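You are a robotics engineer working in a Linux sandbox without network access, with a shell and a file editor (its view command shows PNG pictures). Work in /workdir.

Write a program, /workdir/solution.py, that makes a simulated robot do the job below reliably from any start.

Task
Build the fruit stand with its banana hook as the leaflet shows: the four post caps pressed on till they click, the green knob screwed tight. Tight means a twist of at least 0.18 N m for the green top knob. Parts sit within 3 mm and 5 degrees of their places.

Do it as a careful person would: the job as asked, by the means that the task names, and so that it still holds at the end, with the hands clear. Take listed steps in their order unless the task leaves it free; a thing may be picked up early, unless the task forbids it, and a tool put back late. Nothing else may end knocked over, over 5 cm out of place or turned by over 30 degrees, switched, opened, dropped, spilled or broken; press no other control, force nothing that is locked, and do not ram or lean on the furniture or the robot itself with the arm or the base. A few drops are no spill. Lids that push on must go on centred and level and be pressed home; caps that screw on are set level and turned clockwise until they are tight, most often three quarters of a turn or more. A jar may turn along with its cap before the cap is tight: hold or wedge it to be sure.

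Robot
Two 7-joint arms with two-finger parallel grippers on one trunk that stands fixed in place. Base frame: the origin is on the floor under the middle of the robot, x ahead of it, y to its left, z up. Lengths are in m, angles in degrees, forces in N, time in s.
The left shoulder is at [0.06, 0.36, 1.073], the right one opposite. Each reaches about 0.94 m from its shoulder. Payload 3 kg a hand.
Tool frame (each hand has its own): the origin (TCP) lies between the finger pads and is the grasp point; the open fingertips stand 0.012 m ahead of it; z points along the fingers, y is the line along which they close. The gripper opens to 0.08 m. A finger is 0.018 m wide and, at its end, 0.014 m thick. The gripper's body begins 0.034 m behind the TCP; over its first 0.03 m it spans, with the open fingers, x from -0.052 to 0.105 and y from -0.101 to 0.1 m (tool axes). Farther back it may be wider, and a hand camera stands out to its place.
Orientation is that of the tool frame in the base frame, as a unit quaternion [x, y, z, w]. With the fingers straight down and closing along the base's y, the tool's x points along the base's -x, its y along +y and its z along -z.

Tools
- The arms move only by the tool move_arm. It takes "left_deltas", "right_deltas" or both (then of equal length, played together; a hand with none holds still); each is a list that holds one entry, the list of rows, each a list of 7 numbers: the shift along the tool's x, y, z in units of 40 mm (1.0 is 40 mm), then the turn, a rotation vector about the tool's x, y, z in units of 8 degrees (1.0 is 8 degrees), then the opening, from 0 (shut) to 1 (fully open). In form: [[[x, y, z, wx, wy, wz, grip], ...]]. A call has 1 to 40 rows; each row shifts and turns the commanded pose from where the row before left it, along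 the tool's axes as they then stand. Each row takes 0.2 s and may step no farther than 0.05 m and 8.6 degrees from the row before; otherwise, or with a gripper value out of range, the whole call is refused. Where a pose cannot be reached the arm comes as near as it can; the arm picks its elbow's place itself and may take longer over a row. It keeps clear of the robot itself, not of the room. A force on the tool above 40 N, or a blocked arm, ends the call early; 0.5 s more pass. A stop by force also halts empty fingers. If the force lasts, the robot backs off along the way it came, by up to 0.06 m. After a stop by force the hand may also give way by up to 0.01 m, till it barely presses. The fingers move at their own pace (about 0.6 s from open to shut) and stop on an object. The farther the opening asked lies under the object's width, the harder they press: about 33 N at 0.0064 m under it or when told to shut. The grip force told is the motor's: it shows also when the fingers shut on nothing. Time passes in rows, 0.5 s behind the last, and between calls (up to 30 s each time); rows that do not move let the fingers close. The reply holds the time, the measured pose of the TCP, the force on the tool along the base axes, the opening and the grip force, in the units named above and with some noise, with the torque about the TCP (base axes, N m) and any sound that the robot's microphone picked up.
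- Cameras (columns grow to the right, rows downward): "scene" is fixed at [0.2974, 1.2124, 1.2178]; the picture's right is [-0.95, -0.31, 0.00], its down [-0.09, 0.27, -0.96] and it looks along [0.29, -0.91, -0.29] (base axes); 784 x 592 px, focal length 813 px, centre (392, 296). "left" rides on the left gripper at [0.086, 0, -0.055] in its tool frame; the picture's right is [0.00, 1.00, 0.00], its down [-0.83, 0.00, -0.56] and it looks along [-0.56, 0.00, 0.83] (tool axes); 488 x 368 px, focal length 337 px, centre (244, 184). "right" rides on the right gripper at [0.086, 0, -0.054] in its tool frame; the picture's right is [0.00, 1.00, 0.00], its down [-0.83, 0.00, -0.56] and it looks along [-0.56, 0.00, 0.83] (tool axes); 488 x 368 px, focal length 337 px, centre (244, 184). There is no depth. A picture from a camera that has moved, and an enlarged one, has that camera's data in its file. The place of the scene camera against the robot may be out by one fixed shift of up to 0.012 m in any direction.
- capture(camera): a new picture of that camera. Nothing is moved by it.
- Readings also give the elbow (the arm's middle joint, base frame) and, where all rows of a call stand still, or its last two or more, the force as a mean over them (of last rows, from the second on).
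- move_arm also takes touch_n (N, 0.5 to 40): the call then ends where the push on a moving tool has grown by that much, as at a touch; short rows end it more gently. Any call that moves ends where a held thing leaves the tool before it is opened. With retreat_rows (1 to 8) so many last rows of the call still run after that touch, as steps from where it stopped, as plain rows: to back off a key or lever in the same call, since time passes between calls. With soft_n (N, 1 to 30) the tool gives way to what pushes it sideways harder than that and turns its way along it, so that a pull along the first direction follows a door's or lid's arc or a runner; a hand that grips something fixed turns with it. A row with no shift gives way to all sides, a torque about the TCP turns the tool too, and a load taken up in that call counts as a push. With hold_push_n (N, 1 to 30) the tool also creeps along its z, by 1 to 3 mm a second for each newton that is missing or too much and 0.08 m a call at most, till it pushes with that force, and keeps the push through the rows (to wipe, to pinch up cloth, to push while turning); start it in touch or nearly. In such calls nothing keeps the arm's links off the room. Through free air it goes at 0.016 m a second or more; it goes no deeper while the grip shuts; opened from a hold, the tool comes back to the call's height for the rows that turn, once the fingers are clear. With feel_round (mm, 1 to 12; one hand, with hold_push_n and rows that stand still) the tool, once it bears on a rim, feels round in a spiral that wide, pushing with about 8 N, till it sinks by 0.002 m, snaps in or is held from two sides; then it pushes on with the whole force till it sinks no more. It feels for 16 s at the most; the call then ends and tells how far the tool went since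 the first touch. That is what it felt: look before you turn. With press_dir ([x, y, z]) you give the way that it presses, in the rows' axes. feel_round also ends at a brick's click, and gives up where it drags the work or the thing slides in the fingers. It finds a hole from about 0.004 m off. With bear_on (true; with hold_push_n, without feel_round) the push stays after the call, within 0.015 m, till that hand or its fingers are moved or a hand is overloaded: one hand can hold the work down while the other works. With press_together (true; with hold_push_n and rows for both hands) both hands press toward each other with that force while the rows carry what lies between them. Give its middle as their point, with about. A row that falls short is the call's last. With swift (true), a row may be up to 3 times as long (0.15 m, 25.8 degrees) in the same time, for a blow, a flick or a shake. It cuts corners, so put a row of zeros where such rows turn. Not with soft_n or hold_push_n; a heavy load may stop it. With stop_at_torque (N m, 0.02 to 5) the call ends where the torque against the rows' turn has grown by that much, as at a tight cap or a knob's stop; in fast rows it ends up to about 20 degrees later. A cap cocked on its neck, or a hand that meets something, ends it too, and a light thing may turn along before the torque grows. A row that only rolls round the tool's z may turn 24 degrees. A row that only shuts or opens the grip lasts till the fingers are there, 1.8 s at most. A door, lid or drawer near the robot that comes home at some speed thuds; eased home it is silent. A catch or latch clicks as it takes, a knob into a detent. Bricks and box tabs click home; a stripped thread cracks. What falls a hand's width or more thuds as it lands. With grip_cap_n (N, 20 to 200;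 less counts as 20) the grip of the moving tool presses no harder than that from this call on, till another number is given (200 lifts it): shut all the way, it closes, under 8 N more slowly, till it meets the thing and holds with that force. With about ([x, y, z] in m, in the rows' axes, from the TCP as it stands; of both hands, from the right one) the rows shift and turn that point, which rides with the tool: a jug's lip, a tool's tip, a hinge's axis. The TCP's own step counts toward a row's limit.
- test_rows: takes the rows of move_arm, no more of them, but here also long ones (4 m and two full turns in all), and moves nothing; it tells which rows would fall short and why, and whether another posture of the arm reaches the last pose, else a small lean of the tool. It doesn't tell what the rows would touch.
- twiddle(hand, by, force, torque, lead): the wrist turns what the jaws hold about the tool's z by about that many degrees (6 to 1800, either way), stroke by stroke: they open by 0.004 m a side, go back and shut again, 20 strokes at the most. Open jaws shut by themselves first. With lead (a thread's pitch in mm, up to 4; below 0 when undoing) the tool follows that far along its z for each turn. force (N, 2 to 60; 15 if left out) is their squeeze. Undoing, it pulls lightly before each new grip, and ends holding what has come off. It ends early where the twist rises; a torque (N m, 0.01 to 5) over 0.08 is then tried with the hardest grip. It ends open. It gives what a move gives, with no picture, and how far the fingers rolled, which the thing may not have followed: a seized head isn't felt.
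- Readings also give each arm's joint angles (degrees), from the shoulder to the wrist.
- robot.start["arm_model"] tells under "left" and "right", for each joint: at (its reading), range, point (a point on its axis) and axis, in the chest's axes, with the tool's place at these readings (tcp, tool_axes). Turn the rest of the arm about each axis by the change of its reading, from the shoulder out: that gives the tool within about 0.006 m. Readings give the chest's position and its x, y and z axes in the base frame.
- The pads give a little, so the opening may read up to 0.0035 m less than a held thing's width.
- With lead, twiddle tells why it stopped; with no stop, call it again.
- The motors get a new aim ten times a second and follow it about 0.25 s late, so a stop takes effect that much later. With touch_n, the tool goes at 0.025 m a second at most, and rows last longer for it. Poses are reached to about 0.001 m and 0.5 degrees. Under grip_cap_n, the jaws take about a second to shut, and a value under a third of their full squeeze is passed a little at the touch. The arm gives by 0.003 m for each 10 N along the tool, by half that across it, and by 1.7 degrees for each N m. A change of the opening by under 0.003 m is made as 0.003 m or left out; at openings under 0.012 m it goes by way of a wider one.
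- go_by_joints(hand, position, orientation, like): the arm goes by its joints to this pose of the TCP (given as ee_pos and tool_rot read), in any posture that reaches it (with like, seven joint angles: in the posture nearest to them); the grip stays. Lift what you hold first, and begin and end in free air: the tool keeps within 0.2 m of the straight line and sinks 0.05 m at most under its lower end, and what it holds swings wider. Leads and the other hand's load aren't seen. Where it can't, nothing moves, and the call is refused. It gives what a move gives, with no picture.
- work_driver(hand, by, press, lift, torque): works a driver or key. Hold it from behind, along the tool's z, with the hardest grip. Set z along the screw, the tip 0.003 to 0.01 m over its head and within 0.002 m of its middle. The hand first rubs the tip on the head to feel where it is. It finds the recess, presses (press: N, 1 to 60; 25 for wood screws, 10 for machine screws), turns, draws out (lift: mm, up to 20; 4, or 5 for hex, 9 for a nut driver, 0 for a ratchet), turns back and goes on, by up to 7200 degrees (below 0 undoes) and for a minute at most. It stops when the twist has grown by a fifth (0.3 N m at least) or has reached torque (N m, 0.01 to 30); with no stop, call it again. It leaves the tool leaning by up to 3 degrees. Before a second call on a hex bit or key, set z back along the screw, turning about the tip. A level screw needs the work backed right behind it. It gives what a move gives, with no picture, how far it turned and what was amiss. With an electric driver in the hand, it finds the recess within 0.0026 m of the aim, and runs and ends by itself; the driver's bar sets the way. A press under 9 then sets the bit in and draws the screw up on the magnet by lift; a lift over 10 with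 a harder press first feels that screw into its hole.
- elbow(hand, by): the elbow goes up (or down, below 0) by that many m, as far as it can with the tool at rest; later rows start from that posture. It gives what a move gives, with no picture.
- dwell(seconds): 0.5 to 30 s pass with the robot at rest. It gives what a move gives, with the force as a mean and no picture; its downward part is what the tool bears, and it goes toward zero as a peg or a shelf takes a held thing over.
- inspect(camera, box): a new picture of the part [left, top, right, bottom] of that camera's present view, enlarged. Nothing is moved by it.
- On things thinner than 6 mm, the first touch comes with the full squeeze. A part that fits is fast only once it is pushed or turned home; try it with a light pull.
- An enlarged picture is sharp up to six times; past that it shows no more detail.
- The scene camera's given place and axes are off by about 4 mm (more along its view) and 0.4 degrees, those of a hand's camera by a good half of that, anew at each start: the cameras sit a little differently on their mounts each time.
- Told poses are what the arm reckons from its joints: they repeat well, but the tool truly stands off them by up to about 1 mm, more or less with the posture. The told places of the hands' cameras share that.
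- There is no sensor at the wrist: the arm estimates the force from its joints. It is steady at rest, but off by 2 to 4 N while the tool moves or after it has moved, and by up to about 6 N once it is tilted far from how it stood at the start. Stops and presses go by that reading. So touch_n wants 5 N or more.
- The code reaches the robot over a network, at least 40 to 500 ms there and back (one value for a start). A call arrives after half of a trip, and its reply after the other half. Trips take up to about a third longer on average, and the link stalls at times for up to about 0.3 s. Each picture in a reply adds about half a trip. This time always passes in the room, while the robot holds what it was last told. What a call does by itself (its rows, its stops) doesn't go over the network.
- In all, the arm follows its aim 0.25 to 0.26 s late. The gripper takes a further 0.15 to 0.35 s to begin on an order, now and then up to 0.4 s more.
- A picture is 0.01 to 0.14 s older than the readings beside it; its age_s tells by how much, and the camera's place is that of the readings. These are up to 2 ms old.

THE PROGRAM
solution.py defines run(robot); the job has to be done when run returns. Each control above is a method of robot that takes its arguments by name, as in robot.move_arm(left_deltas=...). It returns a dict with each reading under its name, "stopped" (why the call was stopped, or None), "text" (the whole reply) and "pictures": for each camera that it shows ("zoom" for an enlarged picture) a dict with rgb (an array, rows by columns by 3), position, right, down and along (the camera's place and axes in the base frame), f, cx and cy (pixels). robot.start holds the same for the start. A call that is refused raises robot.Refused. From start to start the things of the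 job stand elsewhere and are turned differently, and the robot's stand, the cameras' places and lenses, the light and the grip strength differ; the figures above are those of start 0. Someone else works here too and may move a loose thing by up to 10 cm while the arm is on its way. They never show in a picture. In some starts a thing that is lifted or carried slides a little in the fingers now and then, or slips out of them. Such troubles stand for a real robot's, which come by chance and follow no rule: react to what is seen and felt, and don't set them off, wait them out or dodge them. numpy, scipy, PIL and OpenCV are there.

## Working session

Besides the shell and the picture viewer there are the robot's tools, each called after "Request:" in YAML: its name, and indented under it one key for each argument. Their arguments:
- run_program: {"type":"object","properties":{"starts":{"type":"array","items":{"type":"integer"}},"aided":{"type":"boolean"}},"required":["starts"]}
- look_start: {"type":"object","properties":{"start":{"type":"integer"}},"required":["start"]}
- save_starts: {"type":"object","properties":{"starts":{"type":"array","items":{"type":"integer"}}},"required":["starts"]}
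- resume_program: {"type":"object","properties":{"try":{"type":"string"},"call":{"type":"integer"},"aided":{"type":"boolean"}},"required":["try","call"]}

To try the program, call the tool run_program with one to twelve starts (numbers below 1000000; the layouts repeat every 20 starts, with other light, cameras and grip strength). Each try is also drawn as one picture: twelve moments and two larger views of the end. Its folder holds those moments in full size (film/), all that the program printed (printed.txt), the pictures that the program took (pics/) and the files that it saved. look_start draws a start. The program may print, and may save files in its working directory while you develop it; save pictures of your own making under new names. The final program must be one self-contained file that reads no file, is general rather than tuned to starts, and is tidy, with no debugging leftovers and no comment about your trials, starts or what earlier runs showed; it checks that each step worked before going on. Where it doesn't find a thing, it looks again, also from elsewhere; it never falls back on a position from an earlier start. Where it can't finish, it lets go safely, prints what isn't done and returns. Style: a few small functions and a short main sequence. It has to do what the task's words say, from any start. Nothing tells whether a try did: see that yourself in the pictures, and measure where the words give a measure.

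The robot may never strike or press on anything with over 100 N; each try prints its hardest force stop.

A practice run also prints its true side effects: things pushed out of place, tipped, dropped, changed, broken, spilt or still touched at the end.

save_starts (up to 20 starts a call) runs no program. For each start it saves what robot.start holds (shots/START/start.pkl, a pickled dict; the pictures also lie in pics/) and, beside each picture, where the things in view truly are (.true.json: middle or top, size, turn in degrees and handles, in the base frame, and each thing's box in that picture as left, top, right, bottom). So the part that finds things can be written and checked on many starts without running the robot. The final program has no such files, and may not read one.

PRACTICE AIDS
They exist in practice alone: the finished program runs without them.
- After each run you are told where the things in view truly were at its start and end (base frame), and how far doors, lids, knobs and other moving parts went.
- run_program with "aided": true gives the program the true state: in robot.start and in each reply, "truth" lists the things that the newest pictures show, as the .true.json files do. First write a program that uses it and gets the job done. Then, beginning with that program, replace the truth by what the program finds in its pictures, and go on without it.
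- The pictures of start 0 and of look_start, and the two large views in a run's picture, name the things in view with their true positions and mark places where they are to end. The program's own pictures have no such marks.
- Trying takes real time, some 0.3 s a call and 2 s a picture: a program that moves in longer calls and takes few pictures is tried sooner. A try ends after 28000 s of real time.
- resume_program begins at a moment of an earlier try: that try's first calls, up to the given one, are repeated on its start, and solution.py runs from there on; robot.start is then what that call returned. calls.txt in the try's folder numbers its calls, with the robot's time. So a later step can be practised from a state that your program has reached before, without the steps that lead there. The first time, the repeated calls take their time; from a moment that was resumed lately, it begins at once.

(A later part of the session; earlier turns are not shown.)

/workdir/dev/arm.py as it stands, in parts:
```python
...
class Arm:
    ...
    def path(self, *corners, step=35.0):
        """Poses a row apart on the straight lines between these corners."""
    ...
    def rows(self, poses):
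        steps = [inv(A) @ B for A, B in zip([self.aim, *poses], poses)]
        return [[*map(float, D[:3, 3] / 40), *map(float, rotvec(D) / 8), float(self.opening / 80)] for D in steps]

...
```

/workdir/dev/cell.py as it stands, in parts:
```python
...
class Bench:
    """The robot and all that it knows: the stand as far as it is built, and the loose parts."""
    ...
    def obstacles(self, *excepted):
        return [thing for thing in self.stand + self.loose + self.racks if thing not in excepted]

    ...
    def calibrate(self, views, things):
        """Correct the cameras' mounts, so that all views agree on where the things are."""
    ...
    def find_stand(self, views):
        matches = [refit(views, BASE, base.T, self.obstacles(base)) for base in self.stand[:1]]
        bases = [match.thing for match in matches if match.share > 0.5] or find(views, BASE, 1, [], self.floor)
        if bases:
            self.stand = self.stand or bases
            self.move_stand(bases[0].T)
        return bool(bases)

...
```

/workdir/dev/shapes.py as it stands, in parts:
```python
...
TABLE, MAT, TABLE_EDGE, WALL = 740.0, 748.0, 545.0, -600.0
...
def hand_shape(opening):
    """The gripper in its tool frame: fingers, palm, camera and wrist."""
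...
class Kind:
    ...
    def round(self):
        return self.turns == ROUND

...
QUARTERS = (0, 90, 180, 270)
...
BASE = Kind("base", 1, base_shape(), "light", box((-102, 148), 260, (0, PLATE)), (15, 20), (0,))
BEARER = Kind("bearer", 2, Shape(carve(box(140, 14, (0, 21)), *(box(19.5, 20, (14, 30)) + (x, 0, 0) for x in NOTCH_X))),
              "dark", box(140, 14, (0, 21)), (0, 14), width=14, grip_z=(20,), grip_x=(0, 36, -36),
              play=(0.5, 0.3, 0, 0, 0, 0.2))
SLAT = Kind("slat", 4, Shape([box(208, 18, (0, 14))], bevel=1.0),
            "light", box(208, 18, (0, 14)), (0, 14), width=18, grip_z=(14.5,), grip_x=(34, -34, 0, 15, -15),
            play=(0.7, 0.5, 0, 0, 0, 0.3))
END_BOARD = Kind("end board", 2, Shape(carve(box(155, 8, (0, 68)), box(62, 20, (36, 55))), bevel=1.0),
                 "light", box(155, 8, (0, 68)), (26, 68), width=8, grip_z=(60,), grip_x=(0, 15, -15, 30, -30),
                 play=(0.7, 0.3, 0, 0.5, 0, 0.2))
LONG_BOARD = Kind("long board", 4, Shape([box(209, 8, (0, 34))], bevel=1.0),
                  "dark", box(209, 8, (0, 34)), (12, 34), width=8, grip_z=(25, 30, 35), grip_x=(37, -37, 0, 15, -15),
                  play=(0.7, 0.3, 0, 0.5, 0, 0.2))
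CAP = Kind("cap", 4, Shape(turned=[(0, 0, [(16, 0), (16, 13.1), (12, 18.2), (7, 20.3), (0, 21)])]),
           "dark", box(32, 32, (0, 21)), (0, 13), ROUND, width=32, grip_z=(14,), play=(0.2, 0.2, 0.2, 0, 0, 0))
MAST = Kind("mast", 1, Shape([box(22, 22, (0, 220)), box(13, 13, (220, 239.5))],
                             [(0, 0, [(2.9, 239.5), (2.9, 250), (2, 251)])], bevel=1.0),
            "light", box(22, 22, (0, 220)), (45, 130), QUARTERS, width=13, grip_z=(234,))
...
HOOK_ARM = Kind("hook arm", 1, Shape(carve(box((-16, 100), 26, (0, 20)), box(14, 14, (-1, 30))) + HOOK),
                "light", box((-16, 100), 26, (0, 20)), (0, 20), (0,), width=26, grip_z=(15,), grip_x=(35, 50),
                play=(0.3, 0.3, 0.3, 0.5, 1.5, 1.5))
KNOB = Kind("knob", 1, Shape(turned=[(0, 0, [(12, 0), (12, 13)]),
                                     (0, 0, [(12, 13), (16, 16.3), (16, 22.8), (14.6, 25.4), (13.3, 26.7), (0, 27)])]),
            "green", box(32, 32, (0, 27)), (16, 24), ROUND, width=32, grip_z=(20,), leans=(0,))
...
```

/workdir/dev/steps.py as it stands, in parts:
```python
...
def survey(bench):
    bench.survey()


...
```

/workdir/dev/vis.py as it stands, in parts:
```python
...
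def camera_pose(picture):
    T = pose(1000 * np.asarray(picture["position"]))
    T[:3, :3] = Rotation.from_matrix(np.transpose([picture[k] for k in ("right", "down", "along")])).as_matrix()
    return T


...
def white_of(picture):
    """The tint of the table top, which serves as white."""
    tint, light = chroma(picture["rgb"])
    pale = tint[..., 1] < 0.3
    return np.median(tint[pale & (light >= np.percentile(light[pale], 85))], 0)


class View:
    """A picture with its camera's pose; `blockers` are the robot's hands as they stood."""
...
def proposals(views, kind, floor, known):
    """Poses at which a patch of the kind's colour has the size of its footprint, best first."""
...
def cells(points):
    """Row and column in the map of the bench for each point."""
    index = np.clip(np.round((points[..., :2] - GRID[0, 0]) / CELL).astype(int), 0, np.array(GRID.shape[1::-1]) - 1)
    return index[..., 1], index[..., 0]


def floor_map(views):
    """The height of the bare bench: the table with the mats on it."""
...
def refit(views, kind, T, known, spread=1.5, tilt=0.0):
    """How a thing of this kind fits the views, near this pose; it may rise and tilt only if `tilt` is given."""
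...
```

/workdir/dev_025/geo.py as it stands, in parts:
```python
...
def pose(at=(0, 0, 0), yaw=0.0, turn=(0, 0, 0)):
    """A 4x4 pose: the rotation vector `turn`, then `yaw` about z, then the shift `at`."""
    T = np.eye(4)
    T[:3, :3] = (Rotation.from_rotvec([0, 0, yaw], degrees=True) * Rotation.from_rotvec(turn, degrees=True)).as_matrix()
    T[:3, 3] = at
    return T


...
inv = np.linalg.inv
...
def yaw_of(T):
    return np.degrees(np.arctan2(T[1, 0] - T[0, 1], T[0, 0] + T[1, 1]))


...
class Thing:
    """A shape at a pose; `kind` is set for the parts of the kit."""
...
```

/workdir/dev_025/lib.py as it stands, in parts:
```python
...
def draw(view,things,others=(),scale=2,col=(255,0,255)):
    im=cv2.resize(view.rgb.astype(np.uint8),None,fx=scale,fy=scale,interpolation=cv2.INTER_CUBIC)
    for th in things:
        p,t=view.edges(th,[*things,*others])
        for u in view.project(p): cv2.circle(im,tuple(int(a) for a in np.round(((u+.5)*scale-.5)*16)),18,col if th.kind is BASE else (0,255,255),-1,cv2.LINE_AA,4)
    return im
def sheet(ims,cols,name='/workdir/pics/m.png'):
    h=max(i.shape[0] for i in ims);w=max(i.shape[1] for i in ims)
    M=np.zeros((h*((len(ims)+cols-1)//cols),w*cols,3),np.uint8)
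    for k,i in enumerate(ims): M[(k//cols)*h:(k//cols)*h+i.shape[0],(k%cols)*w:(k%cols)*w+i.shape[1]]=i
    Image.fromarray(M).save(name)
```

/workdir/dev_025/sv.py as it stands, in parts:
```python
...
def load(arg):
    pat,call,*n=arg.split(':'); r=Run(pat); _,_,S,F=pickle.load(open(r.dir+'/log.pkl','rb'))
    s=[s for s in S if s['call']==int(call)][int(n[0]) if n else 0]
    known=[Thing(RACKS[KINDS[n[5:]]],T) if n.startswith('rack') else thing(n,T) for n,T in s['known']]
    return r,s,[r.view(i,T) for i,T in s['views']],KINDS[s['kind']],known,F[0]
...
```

```bash
cd /workdir; cat dev/lib.py; cat runs/027_start132/pics/006_left.json; cat runs/027_start132/pics/000_left.json; ls runs/027_start138/pics | grep png | tail -90 | tr '\n' ' '; grep -n dbg dev/*.py | grep -v hooks | cut -c1-220
```

```text
"""offline helpers: from lib import *"""
import pickle,glob,json,sys,os,time
from PIL import Image
_d=os.path.dirname(os.path.abspath(__file__))
for _f in 'geo shapes vis search arm cell steps'.split():
    if os.path.exists(f'{_d}/{_f}.py'): exec(compile(open(f'{_d}/{_f}.py').read(),f'{_d}/{_f}.py','exec'))
np.set_printoptions(precision=2,suppress=True,linewidth=200)
KINDS={k.name:k for k in (BASE,*PARTS)}
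def thing(name,T): return Thing(KINDS[name].shape,T,KINDS[name])
class Run:
    def __init__(s,pat):
        s.dir=sorted(glob.glob(f'/workdir/runs/{pat}*'))[-1]
        s.meta,s.log=pickle.load(open(s.dir+'/log.pkl','rb'))[:2]
        s.files=sorted((f for f in glob.glob(s.dir+'/pics/*.png') if not os.path.basename(f).startswith('000')),key=lambda f:int(os.path.basename(f).split('_')[0]))
    def view(s,i,T=None):
        m=s.meta[i]; rgb=np.array(Image.open(s.files[i]).convert('RGB'))
        v=View(dict(rgb=rgb,f=m['f'],cx=m['centre'][0]+.5,cy=m['centre'][1]+.5),m['T'] if T is None else T,m['white'],[Thing(hand_shape(round(w)),H) for H,w in m['hands']])
        v.rgb=rgb;v.id=i;return v
    def show(s,k,scale=1.6,before=False):
        L=s.log[k]; th=[thing(n,b if before else T) for n,T,b,r in L['things']]; ot=[thing(n,T) for n,T in L['others'] if n in KINDS]
        return [draw(s.view(i,None if before else T),th,ot,scale) for i,T in L['views']]
def draw(view,things,others=(),scale=2,col=(255,0,255)):
    im=cv2.resize(view.rgb.astype(np.uint8),None,fx=scale,fy=scale,interpolation=cv2.INTER_CUBIC)
    for th in things:
        p,t=view.edges(th,[*things,*others])
        for u in view.project(p): cv2.circle(im,tuple(int(a) for a in np.round(((u+.5)*scale-.5)*16)),18,col if th.kind is BASE else (0,255,255),-1,cv2.LINE_AA,4)
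    return im
def sheet(ims,cols,name='/workdir/pics/m.png'):
    h=max(i.shape[0] for i in ims);w=max(i.shape[1] for i in ims)
    M=np.zeros((h*((len(ims)+cols-1)//cols),w*cols,3),np.uint8)
    for k,i in enumerate(ims): M[(k//cols)*h:(k//cols)*h+i.shape[0],(k%cols)*w:(k%cols)*w+i.shape[1]]=i
    Image.fromarray(M).save(name)
{"position": [0.4894, 0.3002, 1.1196], "right": [0.0004, 1.0, -0.0004], "down": [0.8275, -0.0001, 0.5615], "along": [0.5615, -0.0006, -0.8275], "f": 337.0, "cx": 244.0, "cy": 184.0, "age_s": 0.024}{"position": [0.4348, 0.2527, 1.0468], "right": [0.0005, 1.0, -0.0005], "down": [0.8275, -0.0001, 0.5615], "along": [0.5615, -0.0007, -0.8275], "f": 337.0, "cx": 244.0, "cy": 184.0, "age_s": 0.017}456_zoom.png 470_right.png 472_right.png 479_right.png 480_zoom.png 482_right.png 483_zoom.png 496_right.png 498_right.png 506_right.png 507_zoom.png 509_right.png 510_zoom.png 522_right.png 524_right.png 532_right.png 533_zoom.png 535_right.png 536_zoom.png 548_right.png 550_right.png 558_right.png 559_zoom.png 561_right.png 562_zoom.png 564_right.png 565_zoom.png 570_right.png 571_zoom.png 576_right.png 578_right.png 586_right.png 587_zoom.png 589_right.png 590_zoom.png 592_right.png 593_zoom.png 598_right.png 599_zoom.png 602_right.png 604_right.png 618_left.png 621_left.png 624_left.png 629_right.png 632_right.png 635_right.png 641_right.png 644_right.png 647_right.png 652_left.png 655_left.png 659_left.png 664_right.png 667_right.png 670_right.png 675_right.png 679_right.png 682_right.png 686_right.png 691_left.png 694_left.png 697_left.png 703_right.png 706_right.png 709_right.png 714_right.png 717_right.png 720_right.png 725_right.png 730_left.png 733_left.png 736_left.png 741_right.png 744_right.png 747_right.png 753_right.png 756_right.png 759_right.png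 762_right.png 767_left.png 770_left.png 773_left.png 779_right.png 782_right.png 786_right.png 791_right.png 794_right.png 797_right.png 801_right.png dev/arm.py:102:        dbg('   lag', lag[:3, 3], rotvec(lag)) if norm(lag[:3, 3]) > 1.2 or norm(rotvec(lag)) > 0.6 else 0
dev/cell.py:71:        dbg('route', arm.side, goal[:3, 3], round(arm.heading(goal)), 'room', max(o[0] for o in options), len(options))
dev/cell.py:146:            dbg('survey', self.base.T[:3, 3], 'missing', [k.name for k in PARTS if self.missing(k)])
dev/cell.py:159:                dbg('lost', part.kind.name, part.middle, round(share, 2), part is self.in_work)
dev/cell.py:181:            dbg('search', part.kind.name, 'near', part.middle.round(), '->', seen.middle, seen.T[:3, 0], seen.T[:3, 2], round(share, 2))
dev/cell.py:186:            dbg('search close', part.kind.name, 'near', guess.middle.round(), '->', seen.middle, seen.T[:3, 0], seen.T[:3, 2], round(share, 2))
dev/fake.py:46:    def dbg(*a):
dev/fake.py:56:    G.update(dbg=dbg,survey=survey,look_over=lambda b,a,p:p.T,measure=lambda *a,**k:1,sits=lambda p,s:True,see_stand=lambda *a:None,print=lambda *a:sys.stdout.write(a[0]+"\n") if 'built' not in a[0][-8:] e
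dev/fk2.py:26:    def dbg(*a):
dev/fk2.py:32:    G.update(dbg=dbg,look_over=lambda b,a,p:p.T,measure=lambda *a,**k:1,sits=lambda p,s:True,fit=lambda *a:[Match(None,1)],print=lambda *a:0)
dev/main.py:58:        dbg('FAILED', trouble)
dev/search.py:157:        dbg('  round', spread, rough.thing.middle, round(rough.share, 2), round(merit(rough)))
dev/search.py:165:    for m in sorted([rough, *tries], key=merit)[:-4:-1]: dbg('  cand', round(merit(m)), round(m.gain), round(m.share, 2), m.thing.middle, m.thing.T[:3, 0], m.thing.T[:3, 2], round(headroom(m.thing, heig
dev/steps.py:78:    dbg('look_over', part.kind.name, (inv(part.T) @ seen.T)[:3, 3], rotvec(inv(part.T) @ seen.T), round(share, 2))
dev/steps.py:87:    dbg('plan', part.kind.name, arm.side, part.T[:3, 3], 'hold', hold[:3, 3], hold[:3, 2], 'cant', rotvec(cant)[0], 'head', arm.heading(part.T @ hold).round(), 'cost', round(grasp.cost, 1))
dev/steps.py:203:    dbg('hand_over', part.kind.name, giver.side, 'hold', hold[:3, 3], hold[:3, 2], 'from', inv(giver.in_hand)[:3, 3], round(grasp.cost, 1), 'strain', round(strain, 1), (T @ hold)[:3, 3], np.round(giver.p
dev/steps.py:212:    dbg('  seen', (giver.in_hand @ inv(part.T) @ giver.T)[:3, 3], rotvec(giver.in_hand @ inv(part.T) @ giver.T), round(match.share, 2))
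dev/steps.py:250:    dbg('put_down', part.kind.name, arm.side, best[:3, 3], best[:3, 0], best[:3, 2], round(least, 1))
dev/steps.py:290:    dbg('drag', part.kind.name, arm.side, part.middle, 'by', shift, 'at', T[:3, 3], T[:3, 2])
dev/steps.py:357:    dbg('   base share', round(base.share, 2)) if base.share < 0.7 else 0
dev/steps.py:373:    dbg('in_hand', (inv(part.T) @ T)[:3, 3], rotvec(inv(part.T) @ T), round(share, 2), round(best, 2))
dev/steps.py:384:    before = part.T, bench.base.T  # dbg(
dev/steps.py:388:    dbg('measure', part.kind.name, 'part', (inv(before[0]) @ part.T)[:3, 3], rotvec(inv(before[0]) @ part.T), 'base', (inv(before[1]) @ bench.base.T)[:3, 3], rotvec(inv(before[1]) @ bench.base.T)[2:], 's
dev/steps.py:411:        dbg('  lined', (inv(seat.pose()) @ part.T)[:3, 3], rotvec(inv(seat.pose()) @ part.T), 'aim', round(offsets(part.shape, arm.aim @ arm.in_hand, seat.pose())[0], 2))
dev/steps.py:424:        dbg('entered', part.kind.name, offsets(part.shape, part.T, up(entry) @ seat.pose()), arm.reply['stopped'])
dev/steps.py:427:            dbg('set_in', part.kind.name, 'above', round(above(part, seat), 2), arm.reply['stopped'])
dev/steps.py:441:        dbg('press_on touch', round(above(part, seat), 2), arm.reply['stopped'])
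dev/steps.py:446:            dbg('press_on more', round(above(part, seat), 2), arm.reply[arm.side + '_wrist_force'], arm.clicked)
dev/steps.py:459:    dbg('screw_on touch', round(thread, 2), arm.reply['stopped'])
dev/steps.py:465:        dbg('twiddle', round(thread, 2), round(above(arm.held, seat), 2), arm.reply['fingers rolled'], arm.reply['strokes'], stopped, arm.reply.get('heard'))
dev/steps.py:494:                dbg('SETBACK', setback)
dev/steps.py:521:    dbg('placed', part.kind.name, (inv(seat.pose()) @ part.T)[:3, 3], rotvec(inv(seat.pose()) @ part.T))
dev/steps.py:580:    dbg('see_stand', seen.T[:3, 3], yaw_of(seen.T).round(2), (inv(bench.base.T) @ seen.T)[:3, 3], round(share, 2))
dev/sv.py:4:lib.dbg=(lambda *a: print(*a) if a[0] in('  cand','  round') else 0) if os.environ.get('V') else lambda *a:0
dev/t8.py:5:lib.dbg=lambda *a: low.append(a[1:]) if a[0].strip()=='find' else 0
dev/t9.py:4:lib.dbg=(lambda *a: print(*a) if a[0]=='  cand' else 0) if os.environ.get('V') else lambda *a:0
dev/vis.py:228:        dbg('   find', kind.name, thing.T[:3, 3], yaw_of(thing.T).round(1), round(share, 2), round(clearance(thing, known + found), 1)) if share < 0.6 else 0
```

```bash
cd /workdir/dev; cat >> lib.py <<'EOF'
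class Raw:
    """pictures of a run of the final build"""
    def __init__(s,pat):
        s.dir=sorted(glob.glob(f'/workdir/runs/{pat}*'))[-1]
        s.files=sorted((f for f in glob.glob(s.dir+'/pics/*.png') if not os.path.basename(f).startswith('000')),key=lambda f:int(os.path.basename(f).split('_')[0]))
        s.start=pickle.load(open('/workdir/shots/0/start.pkl','rb')); s.mount={}
        class R: start=s.start
        s.bench=Bench(R)
        for a in s.bench.arms: a.white=white_of(s.pic(f'{s.dir}/pics/000_{a.side}.png'))
    def pic(s,f):
        p=json.load(open(f[:-3]+'json')); p['rgb']=np.array(Image.open(f).convert('RGB')); return p
    def view(s,n):
        f=next(f for f in s.files if int(os.path.basename(f).split('_')[0])==n); p=s.pic(f); a=s.bench.arms['right' in f]
        T=camera_pose(p); v=View(p,T,a.white,[Thing(hand_shape(80),T@inv(a.mount))]); v.rgb=p['rgb']; return v
EOF
cat > /tmp/x.py <<'EOF'
from lib import *
import lib
lib.dbg=lambda *a: print(*a)
r=Raw('027_start132'); b=r.bench
vs=[r.view(n) for n in (6,10,14,20,24,28)]
v2=[r.view(n) for n in (34,38,42,48,52,55)]
b.tour=lambda shift:{b.arms[0]:vs[:3],b.arms[1]:vs[3:]} if not shift else {b.arms[0]:v2[:3],b.arms[1]:v2[3:]}
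b.circle=lambda part:[]
b.survey()
for p in b.loose: print(p.kind.name,p.T[:3,3],yaw_of(p.T).round(1))
sheet([draw(v,b.stand+b.loose,scale=1.2) for v in vs],3)
EOF
python3 - < /tmp/x.py
```

```text
   find slat [618.82 318.55 748.  ] 88.4 0.5 30.0
   find slat [574.54 318.82 748.  ] 88.4 0.53 30.0
   find slat [ 884.64 -244.38  740.  ] 92.6 0.42 26.0
   find slat [ 843.03 -213.22  748.  ] 92.5 0.52 -1.4
   find end board [798.07  -4.56 740.  ] 83.6 0.28 -6.0
   find end board [ 529.62 -356.81   -0.  ] 89.9 0.35 30.0
   find end board [730.15  89.43 740.  ] 169.2 0.19 -6.0
survey [711.68  19.77 740.  ] missing ['end board']
   find end board [797.81  -4.76 740.  ] 83.6 0.28 -6.0
   find end board [ 529.73 -364.29    0.  ] 89.8 0.35 30.0
   find end board [656.76 -17.5  740.  ] 63.8 0.11 -6.0
survey [711.45  19.57 740.  ] missing ['end board']
   find end board [797.99  -4.41 740.  ] 83.0 0.3 -6.0
   find end board [ 529.72 -364.03    0.  ] 89.8 0.35 30.0
   find end board [656.73 -17.74 740.  ] 63.5 0.12 -6.0
survey [711.45  19.57 740.  ] missing ['end board']
   find end board [ 868.21 -227.89  748.  ] 87.8 0.5 -3.7
   find end board [ 688.46 -109.93  740.  ] -0.5 0.28 -4.0
   find end board [798.94   1.43 740.  ] 81.7 0.35 -6.0
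survey [710.07  20.86 740.  ] missing ['end board']
   find end board [ 868.21 -227.89  748.  ] 87.8 0.5 -3.7
   find end board [ 688.46 -109.93  740.  ] -0.5 0.28 -4.0
   find end board [798.94   1.43 740.  ] 81.7 0.35 -6.0
survey [710.07  20.86 740.  ] missing ['end board']
   find end board [ 868.21 -227.89  748.  ] 87.8 0.5 -3.7
   find end board [ 688.46 -109.93  740.  ] -0.5 0.28 -4.0
   find end board [798.94   1.43 740.  ] 81.7 0.35 -6.0
survey [710.07  20.86 740.  ] missing ['end board']
knob [ 630.73 -374.67  748.  ] -1.1
cap [ 708.28 -406.52  748.  ] 2.6
cap [ 771.82 -338.41  748.  ] -0.1
cap [ 705.64 -341.47  748.  ] 0.5
cap [ 774.98 -404.42  748.  ] 1.2
mast [ 860.69 -383.67  748.  ] -178.9
hook arm [ 774.25 -268.29  748.  ] -177.4
bearer [ 712.12 -216.13  748.  ] 2.7
bearer [ 710.61 -171.4   748.  ] 2.7
slat [706.04 316.67 748.  ] 88.5
slat [573.27 319.61 748.  ] 88.4
slat [662.1  316.42 748.  ] 88.3
slat [ 840.14 -212.91  748.  ] 93.1
end board [ 873.28 -232.58  748.  ] 92.6
long board [746.58 316.23 748.  ] 88.4
long board [822.53 313.79 748.  ] 88.5
long board [784.51 315.31 748.  ] 88.4
long board [861.   311.34 748.  ] 88.7
```

View /workdir/pics/m.png

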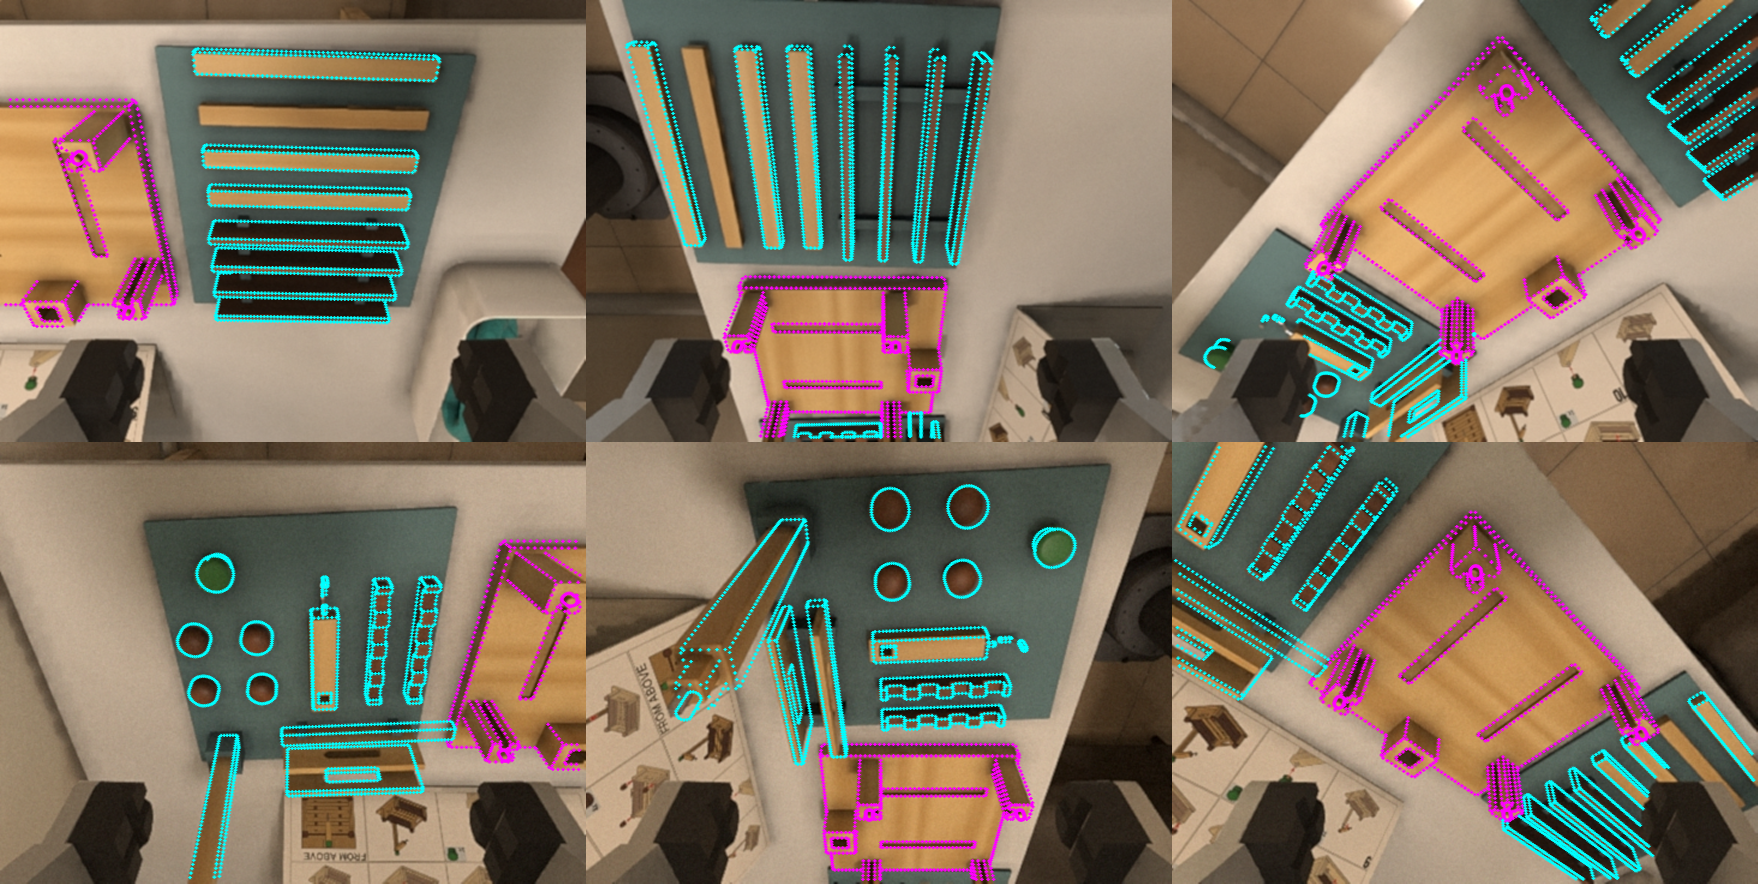

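```bash
cd /workdir/dev; nproc; ls ../runs | grep -E '^02[2-7]' | wc -l; cat > t10.py <<'EOF'
"""scores of all candidates of the first survey"""
from lib import *
import lib
from multiprocessing import Pool
lib.dbg=lambda *a:0
def one(pat):
    cv2.setNumThreads(1)
    r=Raw(pat); b=r.bench
    vs=[r.view(int(os.path.basename(f).split('_')[0])) for f in r.files[:6]]
    views={b.arms[0]:vs[:3],b.arms[1]:vs[3:]}
    b.floor=floor_map(vs); b.find_stand(vs)
    out=[]
    for rnd in range(2):
        b.calibrate(views,b.stand+b.loose)
        b.loose=[]; rows=[]
        for kind in (KNOB, CAP, MAST, HOOK_ARM, BEARER, END_BOARD, LONG_BOARD, SLAT):
            middle=pose(kind.body.mean(0)); turns = {BASE: QUARTERS, HOOK_ARM: (0, 180), MAST: (0, 30, 60)}.get(kind, (0,))
            known=b.obstacles(); c=[]
            for T in itertools.islice(proposals(vs,kind,MAT,known),kind.count+3):
                T[2,3]=b.floor[cells(T[:3,3])]
                m=max((refit(vs,kind,T@middle@pose(yaw=t)@inv(middle),known+[x.thing for x in c[:kind.count]]) for t in turns),key=lambda m:m.share)
                c.append(m)
            b.loose+=[m.thing for m in c if m.share>.45][:kind.count]
            rows.append((kind.name,[(round(m.share,2),round(m.gain)) for m in c]))
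        out.append(rows)
    return pat,out
if __name__=='__main__':
    pats=sys.argv[1:]
    with Pool(min(len(pats),os.cpu_count())) as p: res=p.map(one,pats)
    pickle.dump(res,open('/tmp/t10.pkl','wb'))
EOF
time OMP_NUM_THREADS=1 OPENBLAS_NUM_THREADS=1 python3 t10.py 027_start132 027_start130 027_start131 027_start138; python3 -c "
import pickle
for pat,out in pickle.load(open('/tmp/t10.pkl','rb')):
    print(pat)
    for a,b in zip(*out): print('  ',a[0],' '.join(f'{s}' for s,g in a[1]),'|',' '.join(f'{s}/{g}' for s,g in b[1]))
"
```

```text
2
56
027_start132
   knob 0.88 | 0.89/137
   cap 0.97 0.96 0.97 0.88 0.54 0.32 0.53 | 0.97/105 0.97/106 0.96/149 0.94/122 0.57/30 0.33/-55 0.53/17
   mast 0.67 0.33 0.25 0.18 | 0.67/241 0.24/-261 0.35/-146 0.17/-153
   hook arm 0.77 0.22 0.24 0.39 | 0.79/514 0.25/-261 0.25/-209 0.2/-232
   bearer 0.82 0.82 0.29 0.16 0.33 | 0.82/549 0.82/707 0.28/-32 0.21/-35 0.33/-170
   end board 0.88 0.85 0.28 0.19 0.19 | 0.87/616 0.84/461 0.29/-301 0.19/-126 0.09/-378
   long board 0.81 0.91 0.89 0.87 0.29 0.29 0.12 | 0.81/442 0.9/480 0.88/469 0.86/369 0.27/-233 0.29/-22 0.34/-96
   slat 0.78 0.5 0.53 0.66 0.19 0.24 0.23 | 0.78/339 0.53/300 0.5/291 0.64/226 0.23/-165 0.21/-208 0.22/-175
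027_start130
   knob 0.92 | 0.92/171
   cap 0.98 0.97 0.97 0.95 0.35 0.56 0.3 | 0.97/105 0.97/106 0.97/106 0.97/139 0.33/-44 0.29/-61 0.53/17
   mast 0.59 0.28 0.29 0.29 | 0.56/226 0.28/-225 0.22/-132 0.26/-204
   hook arm 0.77 0.37 0.39 0.25 | 0.77/506 0.35/-113 0.25/-160 0.34/-61
   bearer 0.8 0.17 0.83 0.26 0.33 | 0.8/651 0.83/726 0.16/-54 0.25/-50 0.31/-3
   end board 0.82 0.82 0.05 0.21 0.33 | 0.83/655 0.82/466 0.06/-435 0.22/-417 0.32/-56
   long board 0.81 0.95 0.94 0.88 0.17 0.32 0.22 | 0.81/393 0.95/522 0.94/522 0.88/434 0.22/-110 0.27/-201 0.13/-359
   slat 0.76 0.73 0.73 0.65 0.24 0.25 0.29 | 0.7/411 0.76/326 0.73/306 0.65/232 0.24/-197 0.25/-169 0.29/-144
027_start131
   knob 0.93 | 0.93/178
   cap 0.97 0.97 0.97 0.96 0.3 0.42 0.52 | 0.97/106 0.97/105 0.97/106 0.96/140 0.27/-55 0.39/-34 0.54/22
   mast 0.61 0.28 0.25 0.46 | 0.61/235 0.28/-266 0.29/-235 0.47/-14
   hook arm 0.74 0.28 0.22 0.21 | 0.73/537 0.32/-97 0.27/-212 0.27/-251
   bearer 0.82 0.79 0.27 0.24 0.32 | 0.82/628 0.8/661 0.25/42 0.29/-81 0.23/-56
   end board 0.85 0.24 0.25 0.03 0.88 | 0.85/678 0.27/-281 0.18/-173 0.88/483 0.04/-478
   long board 0.89 0.86 0.94 0.91 0.25 0.33 0.37 | 0.86/415 0.89/476 0.94/471 0.91/467 0.22/-23 0.29/-217 0.34/-86
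   slat 0.67 0.83 0.73 0.73 0.27 0.22 0.27 | 0.67/330 0.7/374 0.83/336 0.78/289 0.19/-231 0.27/-156 0.27/-137
027_start138
   knob 0.91 | 0.91/169
   cap 0.97 0.97 0.94 0.93 0.57 0.52 0.2 | 0.97/105 0.97/106 0.97/106 0.98/137 0.55/22 0.31/-57 0.54/21
   mast 0.56 0.31 0.36 0.25 | 0.63/257 0.35/-193 0.38/-52 0.25/-285
   hook arm 0.79 0.32 0.43 0.33 | 0.79/522 0.29/-259 0.34/-74 0.33/-138
   bearer 0.82 0.79 0.21 0.28 0.25 | 0.82/588 0.8/699 0.21/-23 0.24/-53 0.22/-98
   end board 0.88 0.1 0.88 0.3 0.31 | 0.89/671 0.1/-70 0.87/476 0.15/-183 0.15/-238
   long board 0.9 0.81 0.95 0.89 0.34 0.37 0.35 | 0.9/488 0.95/478 0.82/422 0.9/449 0.35/-160 0.15/-184 0.16/-123
   slat 0.63 0.66 0.73 0.78 0.17 0.23 0.26 | 0.63/366 0.66/265 0.73/340 0.78/334 0.12/-50 0.21/-209 0.27/-144
real	0m38.251s
user	1m14.204s
sys	0m0.910s
```

```bash
cd /workdir; cat runs/02[2-6]*/trace.txt | grep ' look_over ' | python3 -c "
import sys,re,collections,numpy as np
d=collections.defaultdict(list)
for l in sys.stdin:
    n=l.split('look_over ')[1].split('[')[0].strip(); d[n].append(float(l.split()[-1]))
for n,v in d.items(): print(n,len(v),np.sort(v)[:22], np.median(v))
"; cat runs/02[2-6]*/trace.txt | grep ' measure ' | tail -2; cd dev; time OMP_NUM_THREADS=1 OPENBLAS_NUM_THREADS=1 python3 t10.py $(ls ../runs | grep -E '^02[2-7]')
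```

```text
bearer 189 [0.15 0.19 0.2  0.2  0.23 0.78 0.81 0.87 0.89 0.89 0.89 0.89 0.9  0.91
 0.94 0.94 0.94 0.95 0.95 0.95 0.95 0.96] 1.0
slat 299 [0.   0.02 0.04 0.38 0.49 0.82 0.83 0.86 0.89 0.9  0.9  0.9  0.91 0.94
 0.94 0.94 0.94 0.95 0.95 0.95 0.95 0.95] 0.97
end board 161 [0.06 0.32 0.58 0.61 0.63 0.63 0.66 0.68 0.68 0.69 0.69 0.7  0.72 0.73
 0.73 0.76 0.76 0.76 0.76 0.77 0.77 0.77] 0.96
long board 277 [0.14 0.18 0.57 0.63 0.73 0.83 0.83 0.83 0.84 0.84 0.84 0.84 0.84 0.84
 0.86 0.86 0.87 0.88 0.9  0.9  0.9  0.92] 0.97
cap 369 [0.   0.   0.   0.   0.02 0.09 0.47 0.53 0.55 0.55 0.56 0.56 0.56 0.56
 0.56 0.56 0.56 0.56 0.58 0.58 0.58 0.58] 0.94
mast 86 [0.71 0.72 0.74 0.74 0.74 0.75 0.78 0.78 0.81 0.81 0.82 0.83 0.83 0.84
 0.85 0.85 0.86 0.86 0.86 0.87 0.87 0.87] 0.92
hook arm 68 [0.65 0.78 0.82 0.83 0.9  0.9  0.9  0.92 0.92 0.92 0.93 0.93 0.93 0.93
 0.94 0.94 0.94 0.94 0.94 0.94 0.94 0.94] 0.96
knob 76 [0.64 0.72 0.82 0.87 0.87 0.87 0.87 0.88 0.88 0.88 0.88 0.9  0.9  0.9
 0.9  0.9  0.9  0.9  0.9  0.9  0.91 0.91] 0.93
# 772 measure knob part [0.6  0.   0.24] [ 0. -0. -0.] base [-1.3  -0.37 -0.  ] [0.09] share 0.95 cam [-0.16 -0.04 -0.9 ]
# 775 measure knob part [-0.42 -0.    0.33] [ 0. -0. -0.] base [ 0.41 -0.1  -0.  ] [-0.02] share 0.93 cam [-0.05 -0.04 -1.04]
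real	8m43.436s
user	17m10.266s
sys	0m4.422s
```

```bash
cd /workdir; grep ' look_over cap' runs/02[2-6]*/trace.txt | awk '$NF<0.7' | cut -c1-140 | head -70; python3 -c "
import pickle,collections,numpy as np
cnt=dict(knob=1,cap=4,mast=1,bearer=2,slat=4);cnt.update({'hook arm':1,'end board':2,'long board':4})
T=collections.defaultdict(list);F=collections.defaultdict(list)
for pat,out in pickle.load(open('/tmp/t10.pkl','rb')):
    for rows in out:
        for n,c in rows:
            c=sorted(c,key=lambda x:-x[1]); T[n]+=[(*x,pat[-3:]) for x in c[:cnt[n]]]; F[n]+=[(*x,pat[-3:]) for x in c[cnt[n]:]]
f=lambda v:' '.join(f'{a}/{b}@{c}' for a,b,c in v)
for n in T: print(n,'\n  T share',f(sorted(T[n])[:6]),'\n  T gain',f(sorted(T[n],key=lambda x:x[1])[:6]),'\n  F share',f(sorted(F[n])[::-1][:6]),'\n  F gain',f(sorted(F[n],key=lambda x:-x[1])[:6]))
"
```

```text
runs/022_start112/trace.txt:# 465 look_over cap [-0.17  0.79  0.  ] [0. 0. 0.] 0.67
runs/022_start112/trace.txt:# 500 look_over cap [-0.07  1.03  0.  ] [-0. -0.  0.] 0.69
runs/022_start112/trace.txt:# 535 look_over cap [0.29 1.49 0.  ] [ 0. -0.  0.] 0.69
runs/022_start112/trace.txt:# 546 look_over cap [-0.25  1.3   0.  ] [-0. -0.  0.] 0.69
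runs/022_start112/trace.txt:# 581 look_over cap [0.05 1.47 0.  ] [-0. -0. -0.] 0.64
runs/022_start112/trace.txt:# 616 look_over cap [-0.12  1.26  0.  ] [-0.  0. -0.] 0.6
runs/022_start112/trace.txt:# 651 look_over cap [0.23 1.25 0.  ] [-0. -0.  0.] 0.64
runs/022_start112/trace.txt:# 662 look_over cap [0.12 1.18 0.  ] [-0. -0.  0.] 0.62
runs/022_start112/trace.txt:# 698 look_over cap [-0.28  1.08  0.  ] [-0. -0.  0.] 0.69
runs/022_start112/trace.txt:# 734 look_over cap [-0.04  1.06  0.  ] [ 0. -0.  0.] 0.67
runs/022_start112/trace.txt:# 770 look_over cap [-0.04  0.95  0.  ] [-0. -0.  0.] 0.69
runs/022_start112/trace.txt:# 798 look_over cap [-2.02  5.79 -0.  ] [-0.  0.  0.] 0.6
runs/022_start112/trace.txt:# 834 look_over cap [-1.29  3.27  0.  ] [0. 0. 0.] 0.64
runs/022_start112/trace.txt:# 871 look_over cap [-1.71  2.98 -0.  ] [0. 0. 0.] 0.65
runs/022_start112/trace.txt:# 907 look_over cap [0.9  1.85 0.  ] [ 0.  0. -0.] 0.47
runs/022_start113/trace.txt:# 462 look_over cap [-1.3   4.87  0.  ] [ 0. -0.  0.] 0.65
runs/022_start113/trace.txt:# 497 look_over cap [-0.87  2.21  0.  ] [-0. -0. -0.] 0.64
runs/022_start113/trace.txt:# 532 look_over cap [-1.52  3.51  0.  ] [0. 0. 0.] 0.56
runs/022_start113/trace.txt:# 561 look_over cap [-0.63  1.64  0.  ] [ 0.  0. -0.] 0.68
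runs/022_start113/trace.txt:# 563 look_over cap [-2.12  4.99  0.  ] [0. 0. 0.] 0.56
runs/022_start113/trace.txt:# 572 look_over cap [-2.22  3.77 -0.  ] [ 0. -0.  0.] 0.65
runs/022_start113/trace.txt:# 607 look_over cap [-2.72  5.17  0.  ] [0. 0. 0.] 0.65
runs/022_start113/trace.txt:# 642 look_over cap [-1.63  2.4   0.  ] [0. 0. 0.] 0.65
runs/022_start113/trace.txt:# 677 look_over cap [-1.77  6.45 -0.  ] [ 0. -0. -0.] 0.65
runs/022_start113/trace.txt:# 688 look_over cap [-1.43  2.75  0.  ] [ 0. -0. -0.] 0.53
runs/022_start113/trace.txt:# 719 look_over cap [-2.13  2.81  0.  ] [ 0. -0.  0.] 0.65
runs/022_start113/trace.txt:# 754 look_over cap [-1.84  3.28 -0.  ] [0. 0. 0.] 0.6
runs/022_start113/trace.txt:# 790 look_over cap [-1.74  3.09  0.  ] [ 0. -0.  0.] 0.58
runs/022_start113/trace.txt:# 799 look_over cap [-0.23  2.46  0.  ] [-0.  0. -0.] 0.56
runs/022_start113/trace.txt:# 832 look_over cap [-0.12  1.63  0.  ] [-0.  0. -0.] 0.65
runs/022_start113/trace.txt:# 868 look_over cap [-0.4   1.74  0.  ] [-0. -0. -0.] 0.62
runs/022_start113/trace.txt:# 904 look_over cap [-0.35  1.77  0.  ] [-0. -0. -0.] 0.62
runs/022_start114/trace.txt:# 421 look_over cap [5.72 1.42 0.  ] [-0.  0.  0.] 0.0
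runs/022_start114/trace.txt:# 488 look_over cap [-0.51  0.9   0.  ] [ 0.  0. -0.] 0.67
runs/022_start114/trace.txt:# 515 look_over cap [-0.64  4.03  0.  ] [ 0. -0.  0.] 0.69
runs/022_start114/trace.txt:# 540 look_over cap [ 2.65  1.57 -0.  ] [-0. -0. -0.] 0.0
runs/022_start114/trace.txt:# 571 look_over cap [-0.18  0.87  0.  ] [ 0. -0. -0.] 0.67
runs/022_start118/trace.txt:# 460 look_over cap [0. 1. 0.] [-0.  0.  0.] 0.64
runs/022_start118/trace.txt:# 496 look_over cap [0.06 1.47 0.  ] [-0. -0.  0.] 0.65
runs/022_start118/trace.txt:# 531 look_over cap [-0.76  2.06  0.  ] [-0. -0.  0.] 0.65
runs/022_start118/trace.txt:# 566 look_over cap [-1.37  2.24  0.  ] [ 0.  0. -0.] 0.56
runs/022_start118/trace.txt:# 575 look_over cap [-0.63  2.56  0.  ] [0. 0. 0.] 0.56
runs/022_start118/trace.txt:# 606 look_over cap [-1.13  3.08  0.  ] [ 0.  0. -0.] 0.55
runs/022_start118/trace.txt:# 638 look_over cap [-1.54  3.29 -0.  ] [ 0.  0. -0.] 0.67
runs/022_start118/trace.txt:# 684 look_over cap [-1.18  3.11 -0.  ] [ 0.  0. -0.] 0.65
runs/022_start118/trace.txt:# 720 look_over cap [-1.52  3.13  0.  ] [ 0.  0. -0.] 0.64
runs/022_start118/trace.txt:# 756 look_over cap [-1.08  2.57  0.  ] [0. 0. 0.] 0.58
runs/022_start118/trace.txt:# 789 look_over cap [-1.23  3.17  0.  ] [ 0.  0. -0.] 0.58
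runs/022_start120/trace.txt:# 487 look_over cap [-0.47  1.86  0.  ] [-0. -0.  0.] 0.65
runs/022_start120/trace.txt:# 522 look_over cap [-0.15  1.39  0.  ] [-0. -0.  0.] 0.65
runs/022_start120/trace.txt:# 557 look_over cap [-1.38  2.65  0.  ] [ 0.  0. -0.] 0.67
runs/022_start120/trace.txt:# 568 look_over cap [-1.32  2.82  0.  ] [ 0.  0. -0.] 0.69
runs/022_start120/trace.txt:# 603 look_over cap [-1.8   2.75  0.  ] [0. 0. 0.] 0.65
runs/022_start120/trace.txt:# 638 look_over cap [-1.73  3.31  0.  ] [0. 0. 0.] 0.58
runs/022_start120/trace.txt:# 669 look_over cap [-1.66  3.63  0.  ] [ 0. -0.  0.] 0.6
runs/022_start120/trace.txt:# 680 look_over cap [-1.61  2.84  0.  ] [ 0. -0.  0.] 0.56
runs/022_start120/trace.txt:# 712 look_over cap [-1.92  3.74  0.  ] [0. 0. 0.] 0.55
runs/022_start120/trace.txt:# 745 look_over cap [-1.86  3.25  0.  ] [0. 0. 0.] 0.56
runs/022_start120/trace.txt:# 777 look_over cap [1.58 3.42 0.  ] [ 0.  0. -0.] 0.56
runs/023_start112/trace.txt:# 482 look_over cap [6.78 2.78 0.  ] [ 0. -0. -0.] 0.09
runs/023_start125/trace.txt:# 492 look_over cap [ 2.87  1.35 -0.  ] [-0.  0.  0.] 0.02
runs/025_start109/trace.txt:# 161 look_over cap [ 0.72 -0.01 -0.  ] [ 0.  0. -0.] 0.0
runs/025_start117/trace.txt:# 366 look_over cap [-0.19  0.13 -0.  ] [ 0. -0.  0.] 0.68
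runs/026_start114/trace.txt:# 399 look_over cap [ 2.87  0.03 -0.  ] [-0. -0.  0.] 0.0
knob 
  T share 0.79/112@106 0.8/113@106 0.84/117@137 0.85/137@134 0.85/147@100 0.86/126@113 
  T gain 0.87/103@113 0.9/109@113 0.79/112@106 0.8/113@106 0.93/117@133 0.84/117@137 
  F share  
  F gain 
cap 
  T share 0.88/114@112 0.88/114@132 0.89/104@118 0.89/127@118 0.89/129@139 0.9/129@133 
  T gain 0.94/98@122 0.94/98@122 0.94/98@129 0.94/99@136 0.94/100@111 0.94/100@128 
  F share 0.64/63@107 0.64/61@129 0.64/59@108 0.63/59@123 0.63/59@112 0.63/57@128 
  F gain 0.64/63@107 0.64/61@129 0.63/59@112 0.63/59@123 0.64/59@108 0.63/57@123
mast 
  T share 0.55/199@107 0.55/204@107 0.55/204@107 0.56/213@107 0.56/226@130 0.56/257@138 
  T gain 0.58/197@129 0.65/198@129 0.55/199@107 0.6/201@129 0.55/204@107 0.55/204@107 
  F share 0.5/2@111 0.49/-1@112 0.48/-12@112 0.47/-14@131 0.46/-19@131 0.45/-27@119 
  F gain 0.5/2@111 0.49/-1@112 0.48/-12@112 0.47/-14@131 0.46/-19@131 0.45/-27@119
hook arm 
  T share 0.65/467@104 0.67/469@104 0.68/509@110 0.69/514@107 0.7/485@108 0.7/509@110 
  T gain 0.77/446@124 0.79/458@124 0.65/467@104 0.67/469@104 0.75/478@106 0.75/482@106 
  F share 0.47/-2@115 0.46/53@114 0.46/47@114 0.46/27@106 0.45/4@114 0.44/25@125 
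  F gain 0.43/86@138 0.41/83@126 0.42/64@106 0.43/60@113 0.46/53@114 0.46/47@114
bearer 
  T share 0.77/698@117 0.78/603@127 0.78/627@102 0.78/629@102 0.78/679@116 0.78/711@101 
  T gain 0.84/519@106 0.84/521@106 0.86/538@124 0.87/540@124 0.82/545@132 0.82/549@132 
  F share 0.45/-47@104 0.44/71@110 0.44/-51@104 0.43/99@101 0.43/-67@113 0.42/-73@111 
  F gain 0.38/102@111 0.43/99@101 0.44/71@110 0.34/68@121 0.38/58@129 0.41/57@112
end board 
  T share 0.17/-61@112 0.22/-49@112 0.69/462@113 0.71/454@113 0.71/502@100 0.73/419@139 
  T gain 0.17/-61@112 0.22/-49@112 0.76/402@129 0.74/419@139 0.73/419@139 0.78/420@109 
  F share 0.49/100@102 0.49/97@102 0.4/-77@110 0.39/-12@110 0.37/-87@104 0.37/-88@104 
  F gain 0.49/100@102 0.49/97@102 0.39/-12@110 0.26/-15@108 0.31/-20@121 0.26/-34@123
long board 
  T share 0.69/415@113 0.7/415@113 0.7/430@122 0.7/434@122 0.72/408@113 0.72/415@113 
  T gain 0.83/363@109 0.83/363@109 0.81/366@139 0.86/369@132 0.79/370@114 0.82/370@107 
  F share 0.43/51@100 0.43/-50@129 0.42/-25@110 0.42/-82@111 0.41/156@101 0.41/5@113 
  F gain 0.41/156@101 0.28/107@117 0.28/99@117 0.31/96@117 0.22/89@100 0.26/89@119
slat 
  T share 0.47/351@117 0.5/286@116 0.5/290@132 0.5/291@132 0.5/305@117 0.5/322@127 
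  T gain 0.57/177@120 0.62/181@120 0.67/202@109 0.67/204@109 0.65/225@139 0.64/226@132 
  F share 0.35/-92@110 0.35/-102@110 0.34/-37@103 0.33/-119@129 0.33/-124@129 0.32/-126@129 
  F gain 0.34/-37@103 0.12/-39@103 0.2/-42@112 0.3/-42@126 0.12/-50@138 0.19/-67@112
```

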